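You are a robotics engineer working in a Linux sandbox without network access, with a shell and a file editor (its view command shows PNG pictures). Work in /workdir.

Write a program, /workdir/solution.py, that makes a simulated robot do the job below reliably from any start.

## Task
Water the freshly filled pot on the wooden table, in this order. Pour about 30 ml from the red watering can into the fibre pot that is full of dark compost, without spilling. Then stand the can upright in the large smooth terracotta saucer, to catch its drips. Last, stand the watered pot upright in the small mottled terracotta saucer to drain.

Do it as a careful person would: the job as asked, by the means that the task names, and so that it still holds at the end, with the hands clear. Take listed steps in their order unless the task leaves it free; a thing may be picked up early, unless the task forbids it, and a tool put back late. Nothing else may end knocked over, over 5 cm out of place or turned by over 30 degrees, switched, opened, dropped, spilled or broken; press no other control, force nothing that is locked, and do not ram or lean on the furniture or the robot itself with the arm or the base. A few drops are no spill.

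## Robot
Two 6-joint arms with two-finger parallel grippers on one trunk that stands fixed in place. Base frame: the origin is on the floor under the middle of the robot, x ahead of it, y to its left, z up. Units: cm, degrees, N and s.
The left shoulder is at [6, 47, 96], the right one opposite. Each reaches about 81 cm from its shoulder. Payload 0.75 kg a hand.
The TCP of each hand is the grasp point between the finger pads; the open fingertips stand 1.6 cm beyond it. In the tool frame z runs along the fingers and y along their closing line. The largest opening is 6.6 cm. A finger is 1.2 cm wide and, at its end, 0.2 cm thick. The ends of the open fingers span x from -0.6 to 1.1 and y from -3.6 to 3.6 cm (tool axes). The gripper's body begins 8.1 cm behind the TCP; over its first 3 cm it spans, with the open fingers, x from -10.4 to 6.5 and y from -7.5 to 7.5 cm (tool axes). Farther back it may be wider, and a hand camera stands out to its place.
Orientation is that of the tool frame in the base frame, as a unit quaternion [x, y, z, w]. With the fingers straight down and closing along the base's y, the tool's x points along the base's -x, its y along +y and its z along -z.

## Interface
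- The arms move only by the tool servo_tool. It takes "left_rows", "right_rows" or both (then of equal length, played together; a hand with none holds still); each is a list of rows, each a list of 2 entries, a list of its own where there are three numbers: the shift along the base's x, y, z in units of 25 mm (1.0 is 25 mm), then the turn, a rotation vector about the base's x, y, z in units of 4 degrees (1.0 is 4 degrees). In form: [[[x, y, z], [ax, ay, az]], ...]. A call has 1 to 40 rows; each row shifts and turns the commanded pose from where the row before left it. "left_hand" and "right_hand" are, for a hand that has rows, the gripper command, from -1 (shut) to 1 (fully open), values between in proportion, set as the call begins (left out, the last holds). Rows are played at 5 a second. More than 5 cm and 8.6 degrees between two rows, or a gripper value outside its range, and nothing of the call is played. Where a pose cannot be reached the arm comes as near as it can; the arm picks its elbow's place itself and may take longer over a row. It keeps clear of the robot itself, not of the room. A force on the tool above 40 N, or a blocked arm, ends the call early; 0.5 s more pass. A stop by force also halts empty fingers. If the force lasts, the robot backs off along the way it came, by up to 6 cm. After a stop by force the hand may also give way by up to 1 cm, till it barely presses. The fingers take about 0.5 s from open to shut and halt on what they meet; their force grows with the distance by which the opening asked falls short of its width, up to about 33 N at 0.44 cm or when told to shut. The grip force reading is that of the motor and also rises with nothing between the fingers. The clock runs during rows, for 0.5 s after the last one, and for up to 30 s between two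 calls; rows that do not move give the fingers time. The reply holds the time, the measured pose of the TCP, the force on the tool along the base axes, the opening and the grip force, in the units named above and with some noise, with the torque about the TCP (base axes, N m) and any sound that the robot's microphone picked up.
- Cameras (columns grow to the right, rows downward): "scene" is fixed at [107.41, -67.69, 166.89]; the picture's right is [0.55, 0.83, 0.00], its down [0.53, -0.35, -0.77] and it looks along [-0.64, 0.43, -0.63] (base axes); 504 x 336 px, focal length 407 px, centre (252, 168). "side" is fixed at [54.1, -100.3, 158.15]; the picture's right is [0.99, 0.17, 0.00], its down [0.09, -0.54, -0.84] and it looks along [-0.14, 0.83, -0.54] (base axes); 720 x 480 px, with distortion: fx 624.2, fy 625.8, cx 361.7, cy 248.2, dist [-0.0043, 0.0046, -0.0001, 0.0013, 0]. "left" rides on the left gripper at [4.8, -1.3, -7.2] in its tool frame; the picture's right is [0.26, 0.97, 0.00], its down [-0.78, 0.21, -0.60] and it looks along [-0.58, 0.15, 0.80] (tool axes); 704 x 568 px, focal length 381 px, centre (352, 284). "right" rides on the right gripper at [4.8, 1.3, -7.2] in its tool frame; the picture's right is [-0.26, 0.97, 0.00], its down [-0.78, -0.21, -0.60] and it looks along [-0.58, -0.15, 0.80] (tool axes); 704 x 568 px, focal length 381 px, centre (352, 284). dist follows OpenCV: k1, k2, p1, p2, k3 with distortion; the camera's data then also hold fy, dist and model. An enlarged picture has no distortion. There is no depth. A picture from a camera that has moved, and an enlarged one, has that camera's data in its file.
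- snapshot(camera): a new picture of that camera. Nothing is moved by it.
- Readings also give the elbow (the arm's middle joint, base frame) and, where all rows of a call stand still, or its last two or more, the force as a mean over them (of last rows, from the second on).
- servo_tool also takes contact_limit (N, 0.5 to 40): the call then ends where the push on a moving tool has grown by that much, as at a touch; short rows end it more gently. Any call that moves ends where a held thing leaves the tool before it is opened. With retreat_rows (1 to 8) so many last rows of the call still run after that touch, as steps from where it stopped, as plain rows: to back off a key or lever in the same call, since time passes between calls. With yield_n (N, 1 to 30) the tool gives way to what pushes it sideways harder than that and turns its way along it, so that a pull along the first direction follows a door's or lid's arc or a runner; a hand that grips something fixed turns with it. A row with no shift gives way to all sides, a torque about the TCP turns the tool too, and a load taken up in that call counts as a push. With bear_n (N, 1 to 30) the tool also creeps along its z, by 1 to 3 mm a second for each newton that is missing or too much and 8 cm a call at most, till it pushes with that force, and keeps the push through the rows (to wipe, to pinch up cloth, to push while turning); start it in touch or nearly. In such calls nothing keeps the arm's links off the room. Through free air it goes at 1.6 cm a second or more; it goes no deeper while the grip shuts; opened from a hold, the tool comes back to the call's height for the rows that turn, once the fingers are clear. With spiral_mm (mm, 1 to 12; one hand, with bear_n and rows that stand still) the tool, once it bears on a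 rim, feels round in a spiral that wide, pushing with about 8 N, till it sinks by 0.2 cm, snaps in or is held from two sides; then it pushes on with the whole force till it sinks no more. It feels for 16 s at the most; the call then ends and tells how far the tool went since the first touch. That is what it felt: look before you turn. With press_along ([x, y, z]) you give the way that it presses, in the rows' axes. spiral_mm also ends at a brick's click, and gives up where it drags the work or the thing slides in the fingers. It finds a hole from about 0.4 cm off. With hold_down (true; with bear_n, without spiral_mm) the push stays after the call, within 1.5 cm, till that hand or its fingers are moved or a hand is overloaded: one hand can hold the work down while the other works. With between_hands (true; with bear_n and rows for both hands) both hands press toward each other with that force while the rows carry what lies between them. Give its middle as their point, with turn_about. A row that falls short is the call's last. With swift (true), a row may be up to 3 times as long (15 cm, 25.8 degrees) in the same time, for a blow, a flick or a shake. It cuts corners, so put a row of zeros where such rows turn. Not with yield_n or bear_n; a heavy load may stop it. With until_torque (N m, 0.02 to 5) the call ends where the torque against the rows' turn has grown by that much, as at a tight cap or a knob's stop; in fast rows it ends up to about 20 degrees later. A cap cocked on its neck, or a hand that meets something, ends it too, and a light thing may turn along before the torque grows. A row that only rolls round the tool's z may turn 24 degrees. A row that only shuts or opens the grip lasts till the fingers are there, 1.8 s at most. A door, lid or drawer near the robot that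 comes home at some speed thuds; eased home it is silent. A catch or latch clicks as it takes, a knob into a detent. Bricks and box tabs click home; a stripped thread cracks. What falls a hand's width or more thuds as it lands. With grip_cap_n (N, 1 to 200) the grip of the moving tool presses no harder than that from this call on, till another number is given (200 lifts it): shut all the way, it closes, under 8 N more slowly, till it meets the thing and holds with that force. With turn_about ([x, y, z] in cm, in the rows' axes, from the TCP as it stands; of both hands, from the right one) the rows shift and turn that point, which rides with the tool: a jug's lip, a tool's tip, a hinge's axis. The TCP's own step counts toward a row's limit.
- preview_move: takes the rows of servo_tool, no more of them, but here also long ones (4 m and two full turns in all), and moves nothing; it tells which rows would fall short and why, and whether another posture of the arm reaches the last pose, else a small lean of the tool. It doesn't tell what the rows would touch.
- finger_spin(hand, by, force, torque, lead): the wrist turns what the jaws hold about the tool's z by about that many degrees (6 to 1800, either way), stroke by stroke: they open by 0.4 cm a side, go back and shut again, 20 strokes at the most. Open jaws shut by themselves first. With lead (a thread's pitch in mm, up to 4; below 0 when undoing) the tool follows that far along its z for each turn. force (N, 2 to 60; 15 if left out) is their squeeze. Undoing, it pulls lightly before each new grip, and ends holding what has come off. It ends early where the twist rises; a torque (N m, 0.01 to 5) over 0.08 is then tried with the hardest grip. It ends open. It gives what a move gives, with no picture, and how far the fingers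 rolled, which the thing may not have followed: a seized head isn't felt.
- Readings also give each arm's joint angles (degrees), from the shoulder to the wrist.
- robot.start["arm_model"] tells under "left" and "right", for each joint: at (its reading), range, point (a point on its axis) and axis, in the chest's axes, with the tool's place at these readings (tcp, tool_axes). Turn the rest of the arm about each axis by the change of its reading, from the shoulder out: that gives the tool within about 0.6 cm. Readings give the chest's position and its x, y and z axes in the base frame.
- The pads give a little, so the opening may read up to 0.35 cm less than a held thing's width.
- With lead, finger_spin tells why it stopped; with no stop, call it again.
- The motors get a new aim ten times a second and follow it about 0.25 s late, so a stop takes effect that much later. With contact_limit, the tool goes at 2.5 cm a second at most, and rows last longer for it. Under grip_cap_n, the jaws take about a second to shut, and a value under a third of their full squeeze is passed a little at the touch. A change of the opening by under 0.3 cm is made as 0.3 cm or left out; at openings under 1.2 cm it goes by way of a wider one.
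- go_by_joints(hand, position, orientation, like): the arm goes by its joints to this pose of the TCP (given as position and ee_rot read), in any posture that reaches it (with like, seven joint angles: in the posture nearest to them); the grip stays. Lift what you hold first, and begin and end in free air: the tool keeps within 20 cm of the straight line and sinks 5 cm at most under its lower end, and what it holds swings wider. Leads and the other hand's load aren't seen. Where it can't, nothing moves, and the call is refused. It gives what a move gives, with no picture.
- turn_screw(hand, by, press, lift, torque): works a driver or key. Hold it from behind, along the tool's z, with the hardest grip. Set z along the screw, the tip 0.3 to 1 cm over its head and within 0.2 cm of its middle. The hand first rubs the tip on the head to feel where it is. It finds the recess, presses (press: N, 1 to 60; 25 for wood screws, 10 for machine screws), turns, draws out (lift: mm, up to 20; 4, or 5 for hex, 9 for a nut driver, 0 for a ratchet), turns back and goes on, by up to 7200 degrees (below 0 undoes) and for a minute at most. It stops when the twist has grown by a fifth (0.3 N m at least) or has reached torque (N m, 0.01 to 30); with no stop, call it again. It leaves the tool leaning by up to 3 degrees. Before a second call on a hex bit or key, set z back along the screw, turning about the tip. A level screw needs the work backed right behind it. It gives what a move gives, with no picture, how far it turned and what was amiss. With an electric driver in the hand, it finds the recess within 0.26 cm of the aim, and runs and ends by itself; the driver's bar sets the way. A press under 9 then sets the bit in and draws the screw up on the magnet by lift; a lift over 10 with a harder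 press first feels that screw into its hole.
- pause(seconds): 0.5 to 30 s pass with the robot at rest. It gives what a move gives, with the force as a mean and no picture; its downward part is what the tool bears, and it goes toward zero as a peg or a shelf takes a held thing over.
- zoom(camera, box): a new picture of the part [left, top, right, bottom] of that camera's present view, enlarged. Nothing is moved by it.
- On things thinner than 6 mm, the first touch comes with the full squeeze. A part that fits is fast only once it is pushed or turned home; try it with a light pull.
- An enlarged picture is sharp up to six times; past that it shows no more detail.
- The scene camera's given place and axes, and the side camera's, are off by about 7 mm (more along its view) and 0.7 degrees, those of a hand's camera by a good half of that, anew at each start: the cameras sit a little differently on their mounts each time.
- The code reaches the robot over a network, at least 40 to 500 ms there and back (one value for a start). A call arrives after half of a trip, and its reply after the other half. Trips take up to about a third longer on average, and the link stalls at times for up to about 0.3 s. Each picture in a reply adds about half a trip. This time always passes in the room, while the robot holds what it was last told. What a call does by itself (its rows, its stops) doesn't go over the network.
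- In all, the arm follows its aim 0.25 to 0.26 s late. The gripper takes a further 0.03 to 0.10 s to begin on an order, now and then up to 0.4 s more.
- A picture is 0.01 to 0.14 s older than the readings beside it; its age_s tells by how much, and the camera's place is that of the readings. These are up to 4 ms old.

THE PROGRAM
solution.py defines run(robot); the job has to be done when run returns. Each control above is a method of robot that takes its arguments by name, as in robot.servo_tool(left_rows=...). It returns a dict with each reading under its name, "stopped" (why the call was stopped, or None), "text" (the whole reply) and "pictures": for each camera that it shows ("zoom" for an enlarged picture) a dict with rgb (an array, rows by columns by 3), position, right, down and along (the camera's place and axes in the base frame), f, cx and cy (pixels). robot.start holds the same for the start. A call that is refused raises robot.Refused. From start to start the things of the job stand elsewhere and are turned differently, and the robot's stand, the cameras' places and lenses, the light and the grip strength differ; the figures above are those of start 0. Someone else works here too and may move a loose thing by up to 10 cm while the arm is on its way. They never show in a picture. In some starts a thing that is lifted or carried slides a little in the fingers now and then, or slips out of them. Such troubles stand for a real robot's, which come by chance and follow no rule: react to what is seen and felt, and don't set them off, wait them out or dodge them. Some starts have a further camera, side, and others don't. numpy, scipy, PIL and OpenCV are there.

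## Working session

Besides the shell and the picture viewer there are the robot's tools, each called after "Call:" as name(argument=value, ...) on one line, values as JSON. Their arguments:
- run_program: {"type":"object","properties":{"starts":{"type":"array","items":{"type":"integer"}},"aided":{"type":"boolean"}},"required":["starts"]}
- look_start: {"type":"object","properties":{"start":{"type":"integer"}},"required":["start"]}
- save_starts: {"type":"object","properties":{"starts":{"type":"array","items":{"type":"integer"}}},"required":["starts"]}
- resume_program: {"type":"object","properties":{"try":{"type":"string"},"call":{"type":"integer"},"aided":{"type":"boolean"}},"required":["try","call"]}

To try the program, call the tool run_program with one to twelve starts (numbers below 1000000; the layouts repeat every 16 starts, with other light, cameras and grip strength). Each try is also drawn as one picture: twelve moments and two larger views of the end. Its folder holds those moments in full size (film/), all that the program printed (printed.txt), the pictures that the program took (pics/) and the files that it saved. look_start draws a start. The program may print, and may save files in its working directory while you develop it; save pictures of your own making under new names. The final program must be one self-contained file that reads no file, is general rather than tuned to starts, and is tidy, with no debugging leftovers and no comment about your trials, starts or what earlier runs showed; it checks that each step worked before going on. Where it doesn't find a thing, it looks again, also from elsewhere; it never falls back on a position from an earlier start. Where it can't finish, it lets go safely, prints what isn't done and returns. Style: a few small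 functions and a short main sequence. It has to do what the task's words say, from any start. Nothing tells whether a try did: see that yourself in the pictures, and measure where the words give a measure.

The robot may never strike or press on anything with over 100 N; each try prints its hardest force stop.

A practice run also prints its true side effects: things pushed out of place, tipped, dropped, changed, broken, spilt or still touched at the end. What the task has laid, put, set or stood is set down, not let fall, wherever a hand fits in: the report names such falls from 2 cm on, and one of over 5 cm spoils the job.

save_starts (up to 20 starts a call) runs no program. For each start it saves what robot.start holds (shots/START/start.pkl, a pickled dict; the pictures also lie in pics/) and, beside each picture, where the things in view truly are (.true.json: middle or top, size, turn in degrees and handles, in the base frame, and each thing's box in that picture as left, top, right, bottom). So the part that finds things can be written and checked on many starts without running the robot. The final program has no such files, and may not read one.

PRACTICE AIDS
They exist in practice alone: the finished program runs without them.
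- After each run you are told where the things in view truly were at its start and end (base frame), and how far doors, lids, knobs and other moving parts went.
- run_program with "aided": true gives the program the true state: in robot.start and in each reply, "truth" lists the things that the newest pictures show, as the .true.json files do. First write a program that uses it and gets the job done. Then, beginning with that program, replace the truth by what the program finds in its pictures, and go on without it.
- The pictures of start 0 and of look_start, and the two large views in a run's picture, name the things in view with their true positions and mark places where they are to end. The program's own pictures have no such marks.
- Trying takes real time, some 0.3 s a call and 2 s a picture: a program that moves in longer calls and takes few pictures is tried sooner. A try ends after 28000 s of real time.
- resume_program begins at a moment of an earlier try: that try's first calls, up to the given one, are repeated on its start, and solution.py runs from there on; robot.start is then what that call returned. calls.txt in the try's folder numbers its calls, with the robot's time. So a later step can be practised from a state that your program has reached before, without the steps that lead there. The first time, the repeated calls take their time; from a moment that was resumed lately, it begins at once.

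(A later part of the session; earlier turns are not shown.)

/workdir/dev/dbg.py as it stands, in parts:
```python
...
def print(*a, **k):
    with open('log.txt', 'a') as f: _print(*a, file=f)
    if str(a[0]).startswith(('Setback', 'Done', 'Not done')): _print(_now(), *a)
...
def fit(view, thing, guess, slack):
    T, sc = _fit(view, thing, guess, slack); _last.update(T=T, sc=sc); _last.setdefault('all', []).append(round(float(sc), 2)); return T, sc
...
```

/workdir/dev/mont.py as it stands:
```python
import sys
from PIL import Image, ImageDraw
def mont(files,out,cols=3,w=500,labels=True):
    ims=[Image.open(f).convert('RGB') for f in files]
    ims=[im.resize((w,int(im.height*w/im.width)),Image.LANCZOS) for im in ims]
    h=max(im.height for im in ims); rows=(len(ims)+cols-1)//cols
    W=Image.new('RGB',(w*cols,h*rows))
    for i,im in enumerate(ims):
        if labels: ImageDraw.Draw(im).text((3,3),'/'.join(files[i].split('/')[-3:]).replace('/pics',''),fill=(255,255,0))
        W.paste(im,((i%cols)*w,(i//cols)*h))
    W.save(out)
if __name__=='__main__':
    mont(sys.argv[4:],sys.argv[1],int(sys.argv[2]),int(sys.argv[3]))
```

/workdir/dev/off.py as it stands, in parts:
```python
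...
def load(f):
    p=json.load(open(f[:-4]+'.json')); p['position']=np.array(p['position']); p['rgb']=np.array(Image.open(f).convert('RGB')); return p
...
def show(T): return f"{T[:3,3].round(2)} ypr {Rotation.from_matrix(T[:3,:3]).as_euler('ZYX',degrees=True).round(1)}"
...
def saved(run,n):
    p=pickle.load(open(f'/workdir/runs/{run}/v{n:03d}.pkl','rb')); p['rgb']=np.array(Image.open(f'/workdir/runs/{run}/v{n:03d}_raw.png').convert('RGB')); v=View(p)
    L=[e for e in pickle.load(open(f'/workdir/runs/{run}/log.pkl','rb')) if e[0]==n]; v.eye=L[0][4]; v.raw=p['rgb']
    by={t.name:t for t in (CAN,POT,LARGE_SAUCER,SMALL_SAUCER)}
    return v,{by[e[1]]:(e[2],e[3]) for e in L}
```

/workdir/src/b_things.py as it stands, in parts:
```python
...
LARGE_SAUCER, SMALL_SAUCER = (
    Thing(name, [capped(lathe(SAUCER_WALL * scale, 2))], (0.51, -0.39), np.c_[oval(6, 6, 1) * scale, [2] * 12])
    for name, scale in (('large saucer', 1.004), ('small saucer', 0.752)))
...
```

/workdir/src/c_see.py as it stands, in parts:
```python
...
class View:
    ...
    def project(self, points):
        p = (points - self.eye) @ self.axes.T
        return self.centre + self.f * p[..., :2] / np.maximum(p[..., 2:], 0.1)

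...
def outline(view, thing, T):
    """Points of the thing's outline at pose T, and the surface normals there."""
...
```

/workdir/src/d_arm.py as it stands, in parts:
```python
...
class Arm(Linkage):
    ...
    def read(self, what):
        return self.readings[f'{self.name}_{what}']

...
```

View /workdir/runs/020_start3/film.png

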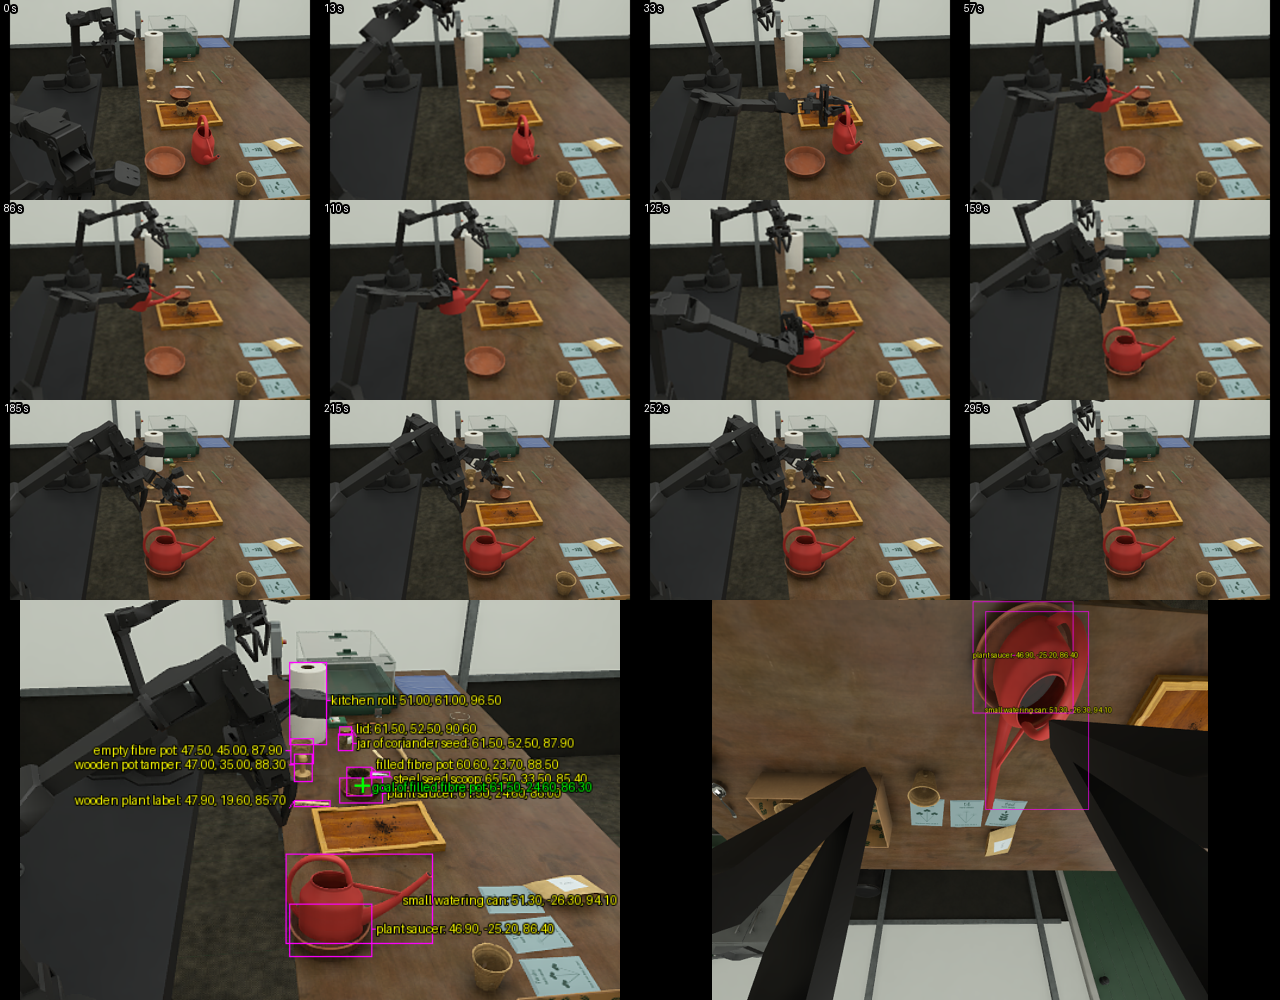

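```bash
cd /workdir && python3 dev/mont.py my/a.png 3 600 runs/020_start3/v060.jpg runs/020_start3/v063.jpg runs/020_start3/v069.jpg runs/020_start3/v075.jpg runs/020_start3/v078.jpg runs/020_start3/v079.jpg; cat runs/020_start0/log.txt | cut -c1-200 | grep -v "see#.*waterin\|water_volume"
```

```text
   0.0 find filled pot [60.35 10.82] 0 [0.73]
   0.0 find watering can [ 66.08 -19.11] 65 [0.98, 0.17, 0.34]
   5.2 plan_grasp [-2.9  0.  15.8] ypr [-180.   16.  -90.] q [ 55.  36.  83. -95.  81.  45.]
  35.7 pick width 0.64 force 33.2 tool in thing [-2.97 -0.22 15.72] ypr [178.5  15.3 -90.5] bias [0.   0.   1.33] ypr [ 0.  -0.  -1.7] mount [-0.33 -0.04  0.18] 1.00
  35.7 find filled pot [60.35 10.86] 0 [0.18, 0.73]
  51.0 watch [ -36.   13.   70.  -27.   44. -107.] eye [ 8. 15. 29.]
  51.0   see#17 filled  [58.94 11.3  87.82] ypr [-0.1 -2.5  3.1] [0.07, 0.69, 0.73] off 3.5 d 39
  57.1 bring err [-0.05 -0.13  0.09  0.2   0.03 -0.45] width 0.51
  57.1   see#18 filled  [58.96 11.28 87.84] ypr [-0.1 -2.5  2.6] [0.69, 0.69, 0.71] off 0.0 d 39
  60.4 bring err [ 0.01 -0.04 -0.03 -0.14 -0.1  -0.21] width 0.51
  60.4   see#19 filled  [58.92 11.26 87.84] ypr [-0.1 -2.1  2.2] [0.68, 0.7, 0.71] off 0.1 d 39
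  65.0   see#20 filled  [58.89 11.38 87.7 ] ypr [-0.  -1.9  2.4] [0.74, 0.71, 0.75] off 0.2 d 40
  65.0 vertical [-0.03 -0.06  1.  ] by pot [-0.03 -0.04  1.  ] by arm [-0.05  0.01  1.  ]
  68.6 bring err [ 0.04  0.05 -0.05  0.57  0.05 -0.17] width 0.51
  68.6   see#23 filled  [58.84 11.39 87.81] ypr [-0.  -2.   2.3] [0.74, 0.7, 0.72] off 0.1 d 40
  70.7 bring err [ 0.04 -0.    0.04  0.16 -0.09 -0.1 ] width 0.51
  70.7   see#24 filled  [58.91 11.4  87.71] ypr [ 0.  -2.   2.3] [0.69, 0.67, 0.7] off 0.1 d 41
  70.7   see#25 filled  [58.91 11.4  87.72] ypr [ 0.  -2.   2.2] [0.69, 0.66, 0.7] off 0.0 d 41
  70.7   see#26 filled  [58.93 11.42 87.66] ypr [ 0.  -1.8  2.4] [0.77, 0.73, 0.73] off 0.1 d 41
  70.7 steady_volume 256.9 lip [-1.02  0.13 10.63]
  79.2 burst rest 24.5 tilt 33.6 s 1.77 poured~ 13.0
  79.2   see#27 filled  [58.84 11.46 87.78] ypr [ 0.1 -1.7  3.1] [0.7, 0.68, 0.68] off 0.2 d 41
  79.2   see#28 filled  [58.84 11.45 87.83] ypr [ 0.1 -2.1  2.8] [0.69, 0.69, 0.69] off 0.0 d 41
  79.2 steady_volume 256.6 lip [-1.16 -0.02 10.09]
  86.5 burst rest 24.5 tilt 34.4 s 1.77 poured~ 13.3
  86.5   see#29 filled  [58.94 11.44 87.6 ] ypr [ 0.2 -1.4  2.5] [0.62, 0.64, 0.65] off 0.3 d 41
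  86.5   see#30 filled  [58.88 11.42 87.73] ypr [ 0.2 -1.8  2.6] [0.68, 0.66, 0.66] off 0.2 d 41
  86.5   see#31 filled  [58.91 11.42 87.65] ypr [ 0.2 -1.4  2.6] [0.67, 0.66, 0.68] off 0.1 d 41
  86.5 steady_volume 256.5 lip [-1.03  0.8  10.66]
  89.8 bring err [ 0.04  0.09  0.1   0.36 -0.17 -0.06] width 0.48
  89.8   see#32 filled  [58.9  11.45 87.67] ypr [ 0.3 -1.4  2.8] [0.69, 0.67, 0.66] off 0.0 d 41
  96.4 burst rest 24.5 tilt 35.3 s 1.77 poured~ 13.4
  96.4   see#33 filled  [58.92 11.5  87.71] ypr [ 0.3 -2.3  2.8] [0.72, 0.7, 0.69] off 0.1 d 41
  96.4   see#34 filled  [58.88 11.49 87.82] ypr [ 0.3 -2.5  2.8] [0.67, 0.67, 0.66] off 0.1 d 41
  96.4   see#35 filled  [58.93 11.48 87.65] ypr [ 0.3 -1.8  2.5] [0.67, 0.68, 0.71] off 0.2 d 41
  96.4 steady_volume 247.7 lip [-1.09  0.08 10.41]
 105.4 burst rest 24.5 tilt 35.6 s 2.81 poured~ 22.2
 105.4   see#36 filled  [59.09 11.46 87.39] ypr [ 0.4 -1.9  2.8] [0.73, 0.75, 0.8] off 0.3 d 41
 105.4   see#37 filled  [59.08 11.46 87.41] ypr [ 0.4 -1.8  2.9] [0.77, 0.77, 0.77] off 0.0 d 41
 105.4 steady_volume 234.3 lip [-1.13  0.13 10.56]
 112.5 burst rest 24.5 tilt 36.1 s 1.37 poured~ 30.0
 112.5   see#38 filled  [59.05 11.48 87.49] ypr [ 0.4 -2.4  2.5] [0.81, 0.81, 0.78] off 0.1 d 41
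 112.5   see#39 filled  [59.02 11.47 87.56] ypr [ 0.4 -2.4  2.4] [0.81, 0.81, 0.8] off 0.1 d 41
 112.5   see#40 filled  [59.05 11.5  87.47] ypr [ 0.4 -2.2  2.9] [0.82, 0.83, 0.84] off 0.1 d 41
 112.5   see#41 filled  [59.05 11.48 87.47] ypr [ 0.4 -2.2  2.5] [0.81, 0.81, 0.81] off 0.0 d 41
 112.5 steady_volume 225.3 lip [-1.18  0.04 10.26]
 126.6 find large saucer [ 46.71 -27.42] 0 [0.73, 0.0]
 126.6 plan_seat [ 46.71 -27.42  85.8 ] ypr [99.8  0.   0. ] q [  33.   -6.  138. -146.   48.   81.]
 137.7 watch [-41.  20.  68. -52.  59. -48.] eye [33. -6. 30.]
 137.7   see#45 large s [ 46.25 -27.56  82.49] ypr [-0.  -3.   0.8] [0.0, 0.82, 0.84] off 2.6 d 49
 137.7 aim load in target [-0.95  2.22  5.21] ypr [0.  1.4 1.6]
 142.0 bring err [-0.01  0.05  0.08  0.24 -0.04 -0.03] width 0.48
 142.0   see#46 large s [ 46.27 -27.58  82.45] ypr [-0.  -2.9  0.6] [0.87, 0.88, 0.87] off 0.0 d 49
 142.0 aim load in target [0.27 0.02 5.5 ] ypr [-0.  -1.4  0.1]
 147.9 bring err [ 0.41 -0.17  0.27  0.16 -0.67 -0.59] width 0.48
 147.9   see#47 large s [ 46.25 -27.37  82.57] ypr [ 0.  -2.4  1.4] [0.89, 0.89, 0.89] off 0.2 d 49
 147.9 aim load in target [-0.28 -0.59  1.92] ypr [-0.   0.8 -1.2]
 153.1 bring err [-0.06 -0.01  0.06  0.17 -0.03 -0.17] width 0.48
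 153.1   see#48 large s [ 46.2  -27.35  82.6 ] ypr [-0.  -2.5  1.3] [0.91, 0.91, 0.91] off 0.1 d 49
 153.1 aim load in target [-0.14  0.07  1.84] ypr [-0.  -0.1  0.1]
 166.2 set_down [ 48.51 -26.13  86.81] ypr [99.1 -1.2 -2.8]
 166.2   see#49 large s [ 46.23 -27.39  82.62] ypr [ 0.  -2.5  1.2] [0.93, 0.93, 0.93] off 0.1 d 48
 177.6 find filled pot [60.62 10.39] 0 [0.84]
 177.6 plan_grasp [-0.4  0.   3.1] ypr [180.  48. 180.] q [-52.  24.  80.  47.  53. -74.]
 181.2   see#52 filled  [59.04  9.81 87.61] ypr [-0.  -3.3  2.5] [0.77, 0.79, 0.78] off 2.0 d 20
 187.1   see#53 filled  [59.1   9.44 87.41] ypr [ 0.1 -2.1  2.5] [0.75, 0.74, 0.74] off 0.4 d 18
 190.9   see#54 filled  [58.92  9.49 87.24] ypr [ 0.1 -2.2  2.2] [0.72, 0.72, 0.72] off 0.2 d 14
 199.4   see#55 filled  [58.78  9.46 86.96] ypr [ 0.1 -1.2  2.1] [0.59, 0.0, 0.6] off 0.3 d 10
 210.3 pick width 5.14 force 4.3 tool in thing [0.18 0.06 3.65] ypr [-179.2   49.7 -179.5] bias [0.   0.   0.46] ypr [-0.  -1.2  2.1] mount [ 0.11  0.22 -0.49] 1.00
 210.3 find small saucer [60.4 28.4] 0 [0.95]
 210.3 plan_seat [60.4  28.4  85.61] ypr [15.1  0.   0. ] q [-30.  27.  89.  60.  41. -84.]
 219.9 watch [49. 38. 67. 66. 19. 48.] eye [29. -2. 18.]
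 219.9   see#58 filled  [64.97 20.55 90.93] ypr [15.1  1.1  0.3] [0.23, 0.42, 0.38] off 9.0 d 31
Setback: the filled pot does not show where it should.
 227.4 find small saucer [60.38 28.43] 0 [0.88]
 227.4 plan_seat [60.38 28.43 85.61] ypr [15.1  0.   0. ] q [-30.  27.  89.  60.  41. -84.]
 235.2 watch [43. 54. 46. 78. 37. 33.] eye [27.  3. 15.]
 235.2   see#61 filled  [56.8  33.06 87.86] ypr [15.2  0.7 -0.1] [0.26, 0.28, 0.26] off 6.5 d 31
Setback: the filled pot does not show where it should.
 245.0 find small saucer [60.46 28.26] 0 [0.87]
 245.0 plan_seat [60.46 28.26 85.61] ypr [15.1  0.   0. ] q [-30.  27.  88.  59.  42. -84.]
 254.6 watch [41. 42. 54. 51. 42. 43.] eye [30.  3. 18.]
 254.6   see#64 filled  [66.68 21.56 91.09] ypr [15.2 -5.  -7.5] [0.0, 0.4, 0.4] off 8.9 d 32
Setback: the filled pot does not show where it should.
 266.8 find small saucer [60.44 28.3 ] 0 [0.87]
 266.8 plan_seat [60.44 28.3  85.61] ypr [15.1  0.   0. ] q [-30.  27.  89.  59.  42. -84.]
 275.1 watch [47. 41. 64. 66. 16. 63.] eye [27.  2. 17.]
 275.1   see#67 filled  [60.31 26.84 90.13] ypr [15.  -0.3 -2.3] [0.32, 0.13, 0.38] off 1.7 d 28
Setback: the filled pot does not show where it should.
 283.8 find small saucer [60.46 28.28] 0 [0.84]
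 283.8 plan_seat [60.46 28.28 85.61] ypr [15.1  0.   0. ] q [-30.  27.  89.  59.  42. -84.]
 291.6 watch [44. 36. 65. 54. 29. 82.] eye [29.  4. 20.]
 291.6   see#70 filled  [60.64 28.5  90.89] ypr [15.3  0.5  5. ] [0.22, 0.16, 0.22] off 0.4 d 31
Setback: the filled pot does not show where it should.
 319.8 set_down [58.78  9.46 86.96] ypr [ 0.1 -1.2  2.1]
Not done, as the filled pot does not show where it should: standing the pot in the small saucer.
 324.0 cpu 29 views 71
```

View /workdir/my/a.png

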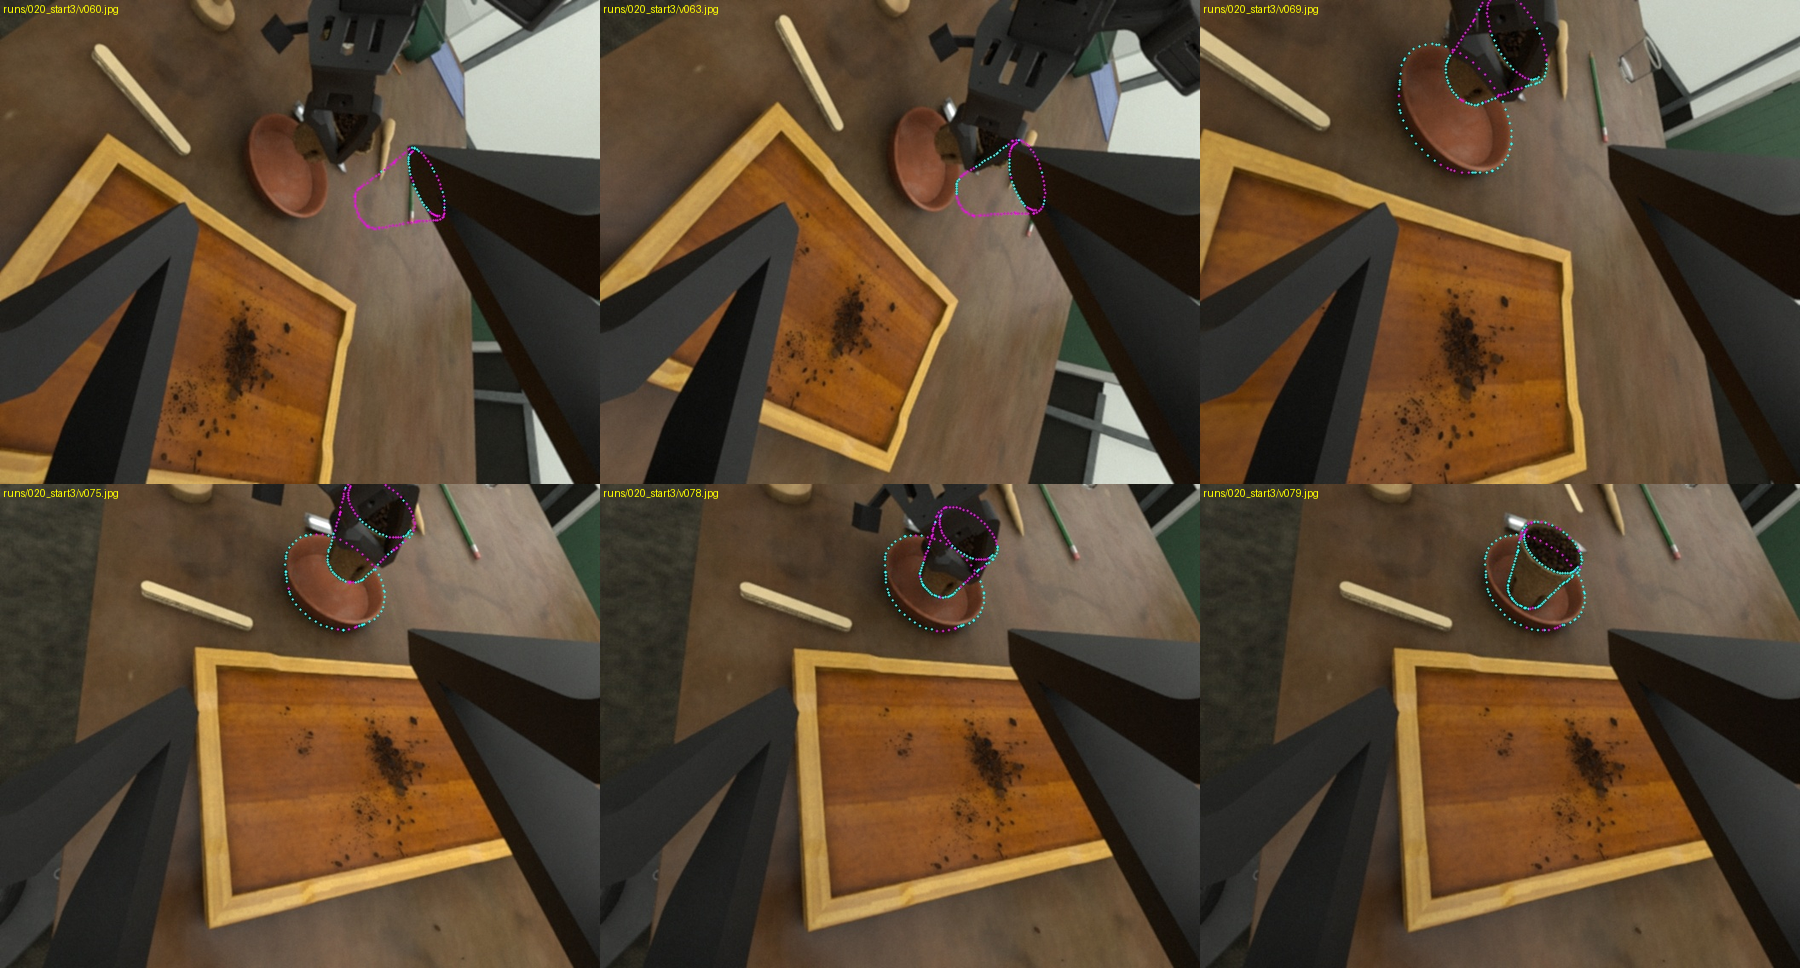

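```bash
cd /workdir && tail -32 runs/019_start3/log.txt | cut -c1-170; ls runs/019_start3/ | grep raw | tail -20; ls runs/020_start3/film runs/020_start3/pics | head -40
```

```text
 243.8   see#65 filled  [59.22  5.36 87.49] ypr [ 1.9 -2.5  2. ] [0.3, 0.69, 0.7] off 1.5 d 22
 246.2   see#66 filled  [59.46  5.07 87.06] ypr [ 6.1 -0.7  1.2] [0.74, 0.71, 0.65] off 0.6 d 19
 250.7   see#67 filled  [59.17  5.14 87.12] ypr [ 9.7 -1.7  1.3] [0.69, 0.71, 0.7] off 0.3 d 14
 258.1   see#68 filled  [58.97  5.12 87.01] ypr [14.6 -2.1  1.2] [0.61, 0.6, 0.64] off 0.2 d 9
 268.7   see#69 filled  [59.23  5.18 90.5 ] ypr [18.5  1.9  1.2] [0.37, 0.38, 0.43] off 0.3 d 9
 268.7 pick FAILS the filled pot does not show where it should
Setback: the filled pot does not show where it should.
 274.1 find small saucer [61.1  25.43] 0 [0.64]
 274.1 plan_seat [61.1  25.43 85.84] ypr [-0.4  0.   0. ] q [-31.  18. 107.  67.  22. -81.]
 277.8   see#72 filled  [55.1  25.79 90.3 ] ypr [3.3 2.8 0.3] [0.44, 0.4, 0.47] off 0.3 d 9
 277.8   see#72 small s [61.72 23.97 85.27] ypr [ 7.5 -2.3  1.6] [0.28, 0.57, 0.52] off 1.6 d 16
Setback: the small saucer does not show where it should.
 283.3 find small saucer [60.82 24.24] 0 [0.95]
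 283.3 plan_seat [60.82 24.24 85.84] ypr [14.6  0.   0. ] q [-38.  24.  97.  62.  41. -90.]
 285.2   see#75 filled  [55.19 23.53 90.51] ypr [19.2  3.  -0.3] [0.51, 0.47, 0.51] off 0.2 d 9
 285.2   see#75 small s [61.82 24.   85.58] ypr [ 5.7 -2.4  2.5] [0.56, 0.6, 0.58] off 1.0 d 16
 285.2 aim load in target [-6.16  1.91  5.18] ypr [-0.2  5.8 -2.2]
 290.2 bring err [ 0.09  0.11 -0.05 -0.02 -0.15  0.22] width 4.3
 290.2   see#76 filled  [62.06 23.59 89.56] ypr [20.8 -4.1  1.6] [0.41, 0.48, 0.44] off 0.8 d 9
Setback: the filled pot does not show where it should.
 294.9 find small saucer [60.8  24.07] 0 [0.94]
 294.9 plan_seat [60.8  24.07 85.84] ypr [14.7  0.   0. ] q [-39.  24.  97.  62.  42. -90.]
 296.8   see#79 filled  [55.12 23.3  90.49] ypr [19.5  2.7  0.5] [0.48, 0.42, 0.48] off 0.3 d 9
 296.8   see#79 small s [61.87 24.01 85.57] ypr [ 4.4 -2.5  2.5] [0.57, 0.57, 0.49] off 1.0 d 16
Setback: the small saucer does not show where it should.
 301.2 find small saucer [60.84 24.3 ] 0 [0.98]
 301.2 plan_seat [60.84 24.3  85.84] ypr [14.7  0.   0. ] q [-38.  24.  97.  62.  41. -90.]
 303.1   see#82 filled  [54.95 23.18 90.41] ypr [19.1  2.5  0.9] [0.46, 0.47, 0.43] off 0.2 d 9
Setback: the filled pot does not show where it should.
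 324.4 set_down [58.97  5.12 87.01] ypr [14.6 -2.1  1.2]
Not done, as the filled pot does not show where it should: standing the pot in the small saucer.
 328.3 cpu 26 views 83
v049_raw.png
v050_raw.png
v051_raw.png
v052_raw.png
v053_raw.png
v054_raw.png
v058_raw.png
v059_raw.png
v060_raw.png
v061_raw.png
v065_raw.png
v066_raw.png
v067_raw.png
v068_raw.png
v069_raw.png
v072_raw.png
v075_raw.png
v076_raw.png
v079_raw.png
v082_raw.png
runs/020_start3/film:
00_0s.png
01_13s.png
02_33s.png
03_57s.png
04_86s.png
05_110s.png
06_125s.png
07_159s.png
08_185s.png
09_215s.png
10_252s.png
11_295s.png

runs/020_start3/pics:
000_left.json
000_left.png
000_right.json
000_right.png
000_scene.json
000_scene.png
000_side.json
000_side.png
001_scene.json
001_scene.png
002_zoom.json
002_zoom.png
003_zoom.json
003_zoom.png
004_scene.json
004_scene.png
005_zoom.json
005_zoom.png
006_zoom.json
006_zoom.png
007_zoom.json
007_zoom.png
019_right.json
019_right.png
023_right.json
```

```bash
cd /workdir && python3 dev/mont.py my/a.png 3 600 runs/019_start3/v068.jpg runs/019_start3/v069.jpg runs/019_start3/v072.jpg runs/019_start3/v075.jpg runs/019_start3/v076.jpg runs/020_start3/v056.jpg
```

```text
(no output)
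```

View /workdir/my/a.png

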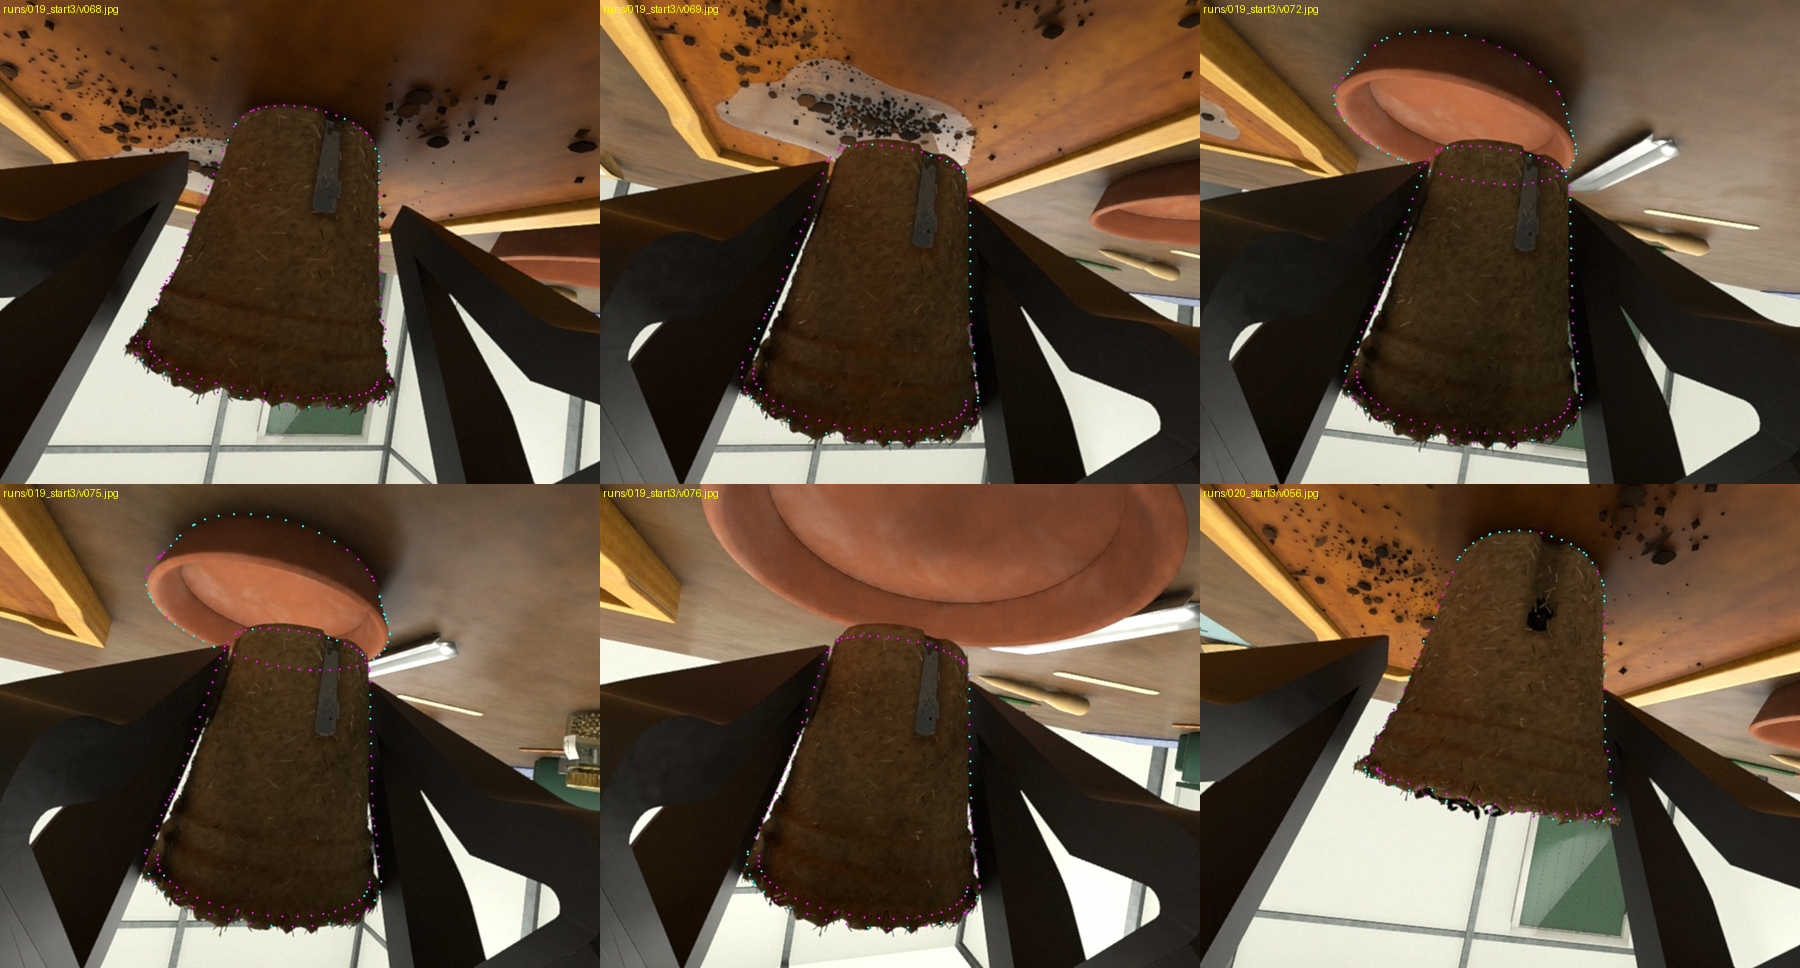

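```bash
cd /workdir && awk '$0 ~ /./' runs/020_start3/calls.txt | sed -n 128,160p | cut -c1-260; cat dev/off.py
```

```text
128 161.3 s go_by_joints
129 162.6 s go_by_joints
130 162.6 s snapshot
131 164.9 s servo_tool
132 165.0 s snapshot
133 167.0 s servo_tool
134 168.0 s servo_tool
135 169.0 s servo_tool
136 169.9 s servo_tool
137 170.0 s snapshot
138 172.4 s servo_tool
139 174.4 s servo_tool
140 175.4 s servo_tool
141 176.3 s servo_tool
142 177.3 s servo_tool
143 177.4 s snapshot
144 180.4 s servo_tool
145 182.0 s servo_tool
146 183.7 s servo_tool
147 184.7 s servo_tool
148 184.7 s snapshot
149 184.9 s snapshot
150 185.1 s zoom
151 188.5 s servo_tool
152 191.1 s go_by_joints
153 192.5 s go_by_joints
154 192.6 s snapshot
155 193.9 s pause
156 194.9 s servo_tool
157 195.9 s servo_tool
158 196.9 s servo_tool
159 198.0 s servo_tool
160 199.5 s go_by_joints
import sys,json,glob,pickle,time
from PIL import Image
exec(''.join(open(f).read() for f in sorted(glob.glob('/workdir/src/*.py'))))
np.set_printoptions(suppress=True,linewidth=200,precision=2)
def load(f):
    p=json.load(open(f[:-4]+'.json')); p['position']=np.array(p['position']); p['rgb']=np.array(Image.open(f).convert('RGB')); return p
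def truth_poses(tr):
    out={}
    for t in tr:
        c=np.array(t['centre']); n=t['name']
        if 'watering' in n: out[CAN]=shift(*c-[0,0,8.3])@turn(z=t['yaw']+180)@shift(-4.35)
        if 'filled' in n: out[POT]=shift(*c-[0,0,2.97])
        if 'saucer' in n: out[LARGE_SAUCER if t['size'][0]>13 else SMALL_SAUCER]=shift(c[0],c[1],85)
    return out
def start_truth(i):
    out={}
    for cam in ('scene','side'):
        tr=json.load(open(f'/workdir/shots/{i%16}/pics/000_{cam}.true.json')); out.update(truth_poses(tr if isinstance(tr,list) else tr['things']))
    return out
def show(T): return f"{T[:3,3].round(2)} ypr {Rotation.from_matrix(T[:3,:3]).as_euler('ZYX',degrees=True).round(1)}"
def draw(im,view,thing,T,col=(0,255,255)):
    for where,layer in contours(view,thing,T):
        X,o=where(T); u,n=on_picture(view,X,o); d,ok=edge_offsets(layer,u,n,3)
        for a,k in zip(u,ok&(abs(d)<1.5)): cv2.circle(im,tuple((a-.5).round().astype(int)),1,col if k else (255,0,255),-1)
    return im
def saved(run,n):
    p=pickle.load(open(f'/workdir/runs/{run}/v{n:03d}.pkl','rb')); p['rgb']=np.array(Image.open(f'/workdir/runs/{run}/v{n:03d}_raw.png').convert('RGB')); v=View(p)
    L=[e for e in pickle.load(open(f'/workdir/runs/{run}/log.pkl','rb')) if e[0]==n]; v.eye=L[0][4]; v.raw=p['rgb']
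    by={t.name:t for t in (CAN,POT,LARGE_SAUCER,SMALL_SAUCER)}
    return v,{by[e[1]]:(e[2],e[3]) for e in L}
```

```bash
cd /workdir && cat > dev/t20.py <<'EOF'
exec(open('/workdir/dev/off.py').read())
ims=[]
for run,n in (('019_start3',72),('019_start3',75),('019_start3',79),('020_start3',69)):
    v,d=saved(run,n); g,T=d[SMALL_SAUCER]
    T,sc=fit(v,SMALL_SAUCER,T,(2,2,2,6,6,6)); print(show(T),sc)
    k=3; c=v.project(T[:3,3]+[0,0,1]).astype(int); x0,y0=max(c[0]-160,0),max(c[1]-110,0)
    im=cv2.resize(v.raw[y0:y0+220,x0:x0+320,::-1],None,fx=k,fy=k,interpolation=cv2.INTER_CUBIC)
    X,o=outline(v,SMALL_SAUCER,T)
    for p in v.project(X): cv2.circle(im,tuple(((p-[x0,y0])*k).round().astype(int)),2,(255,255,0),-1)
    ims.append(im)
cv2.imwrite('my/a.png',np.vstack([np.hstack(ims[:2]),np.hstack(ims[2:])]))
EOF
python3 dev/t20.py; python3 - <<'EOF'
import json
for i in range(4):
    tr=json.load(open(f'/workdir/shots/{i}/pics/000_scene.true.json')); tr=tr if isinstance(tr,list) else tr['things']
    print([(t['size'],t['yaw']) for t in tr if 'saucer' in t['name'] or 'filled' in t['name']])
EOF
```

```text
[61.73 23.98 85.27] ypr [ 7.5 -2.4  1.6] 0.5079365079365079
[61.84 24.01 85.58] ypr [ 5.8 -2.6  2.6] 0.6119402985074627
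[61.86 24.01 85.56] ypr [ 4.3 -2.5  2.4] 0.5079365079365079
[62.8  24.01 86.54] ypr [0.  0.2 2.8] 0.7966101694915254
[([6.2, 6.2, 5.9], 136.0), ([15.0, 15.0, 2.8], -178.0), ([11.2, 11.2, 2.1], -180.0)]
[([6.2, 6.2, 5.9], 136.0), ([15.0, 15.0, 2.8], 90.0), ([11.2, 11.2, 2.1], -3.0)]
[([6.2, 6.2, 5.9], 136.0), ([15.0, 15.0, 2.8], 164.0), ([11.2, 11.2, 2.1], -164.0)]
[([6.2, 6.2, 5.9], 136.0), ([15.0, 15.0, 2.8], 77.0), ([11.2, 11.2, 2.1], 8.0)]
```

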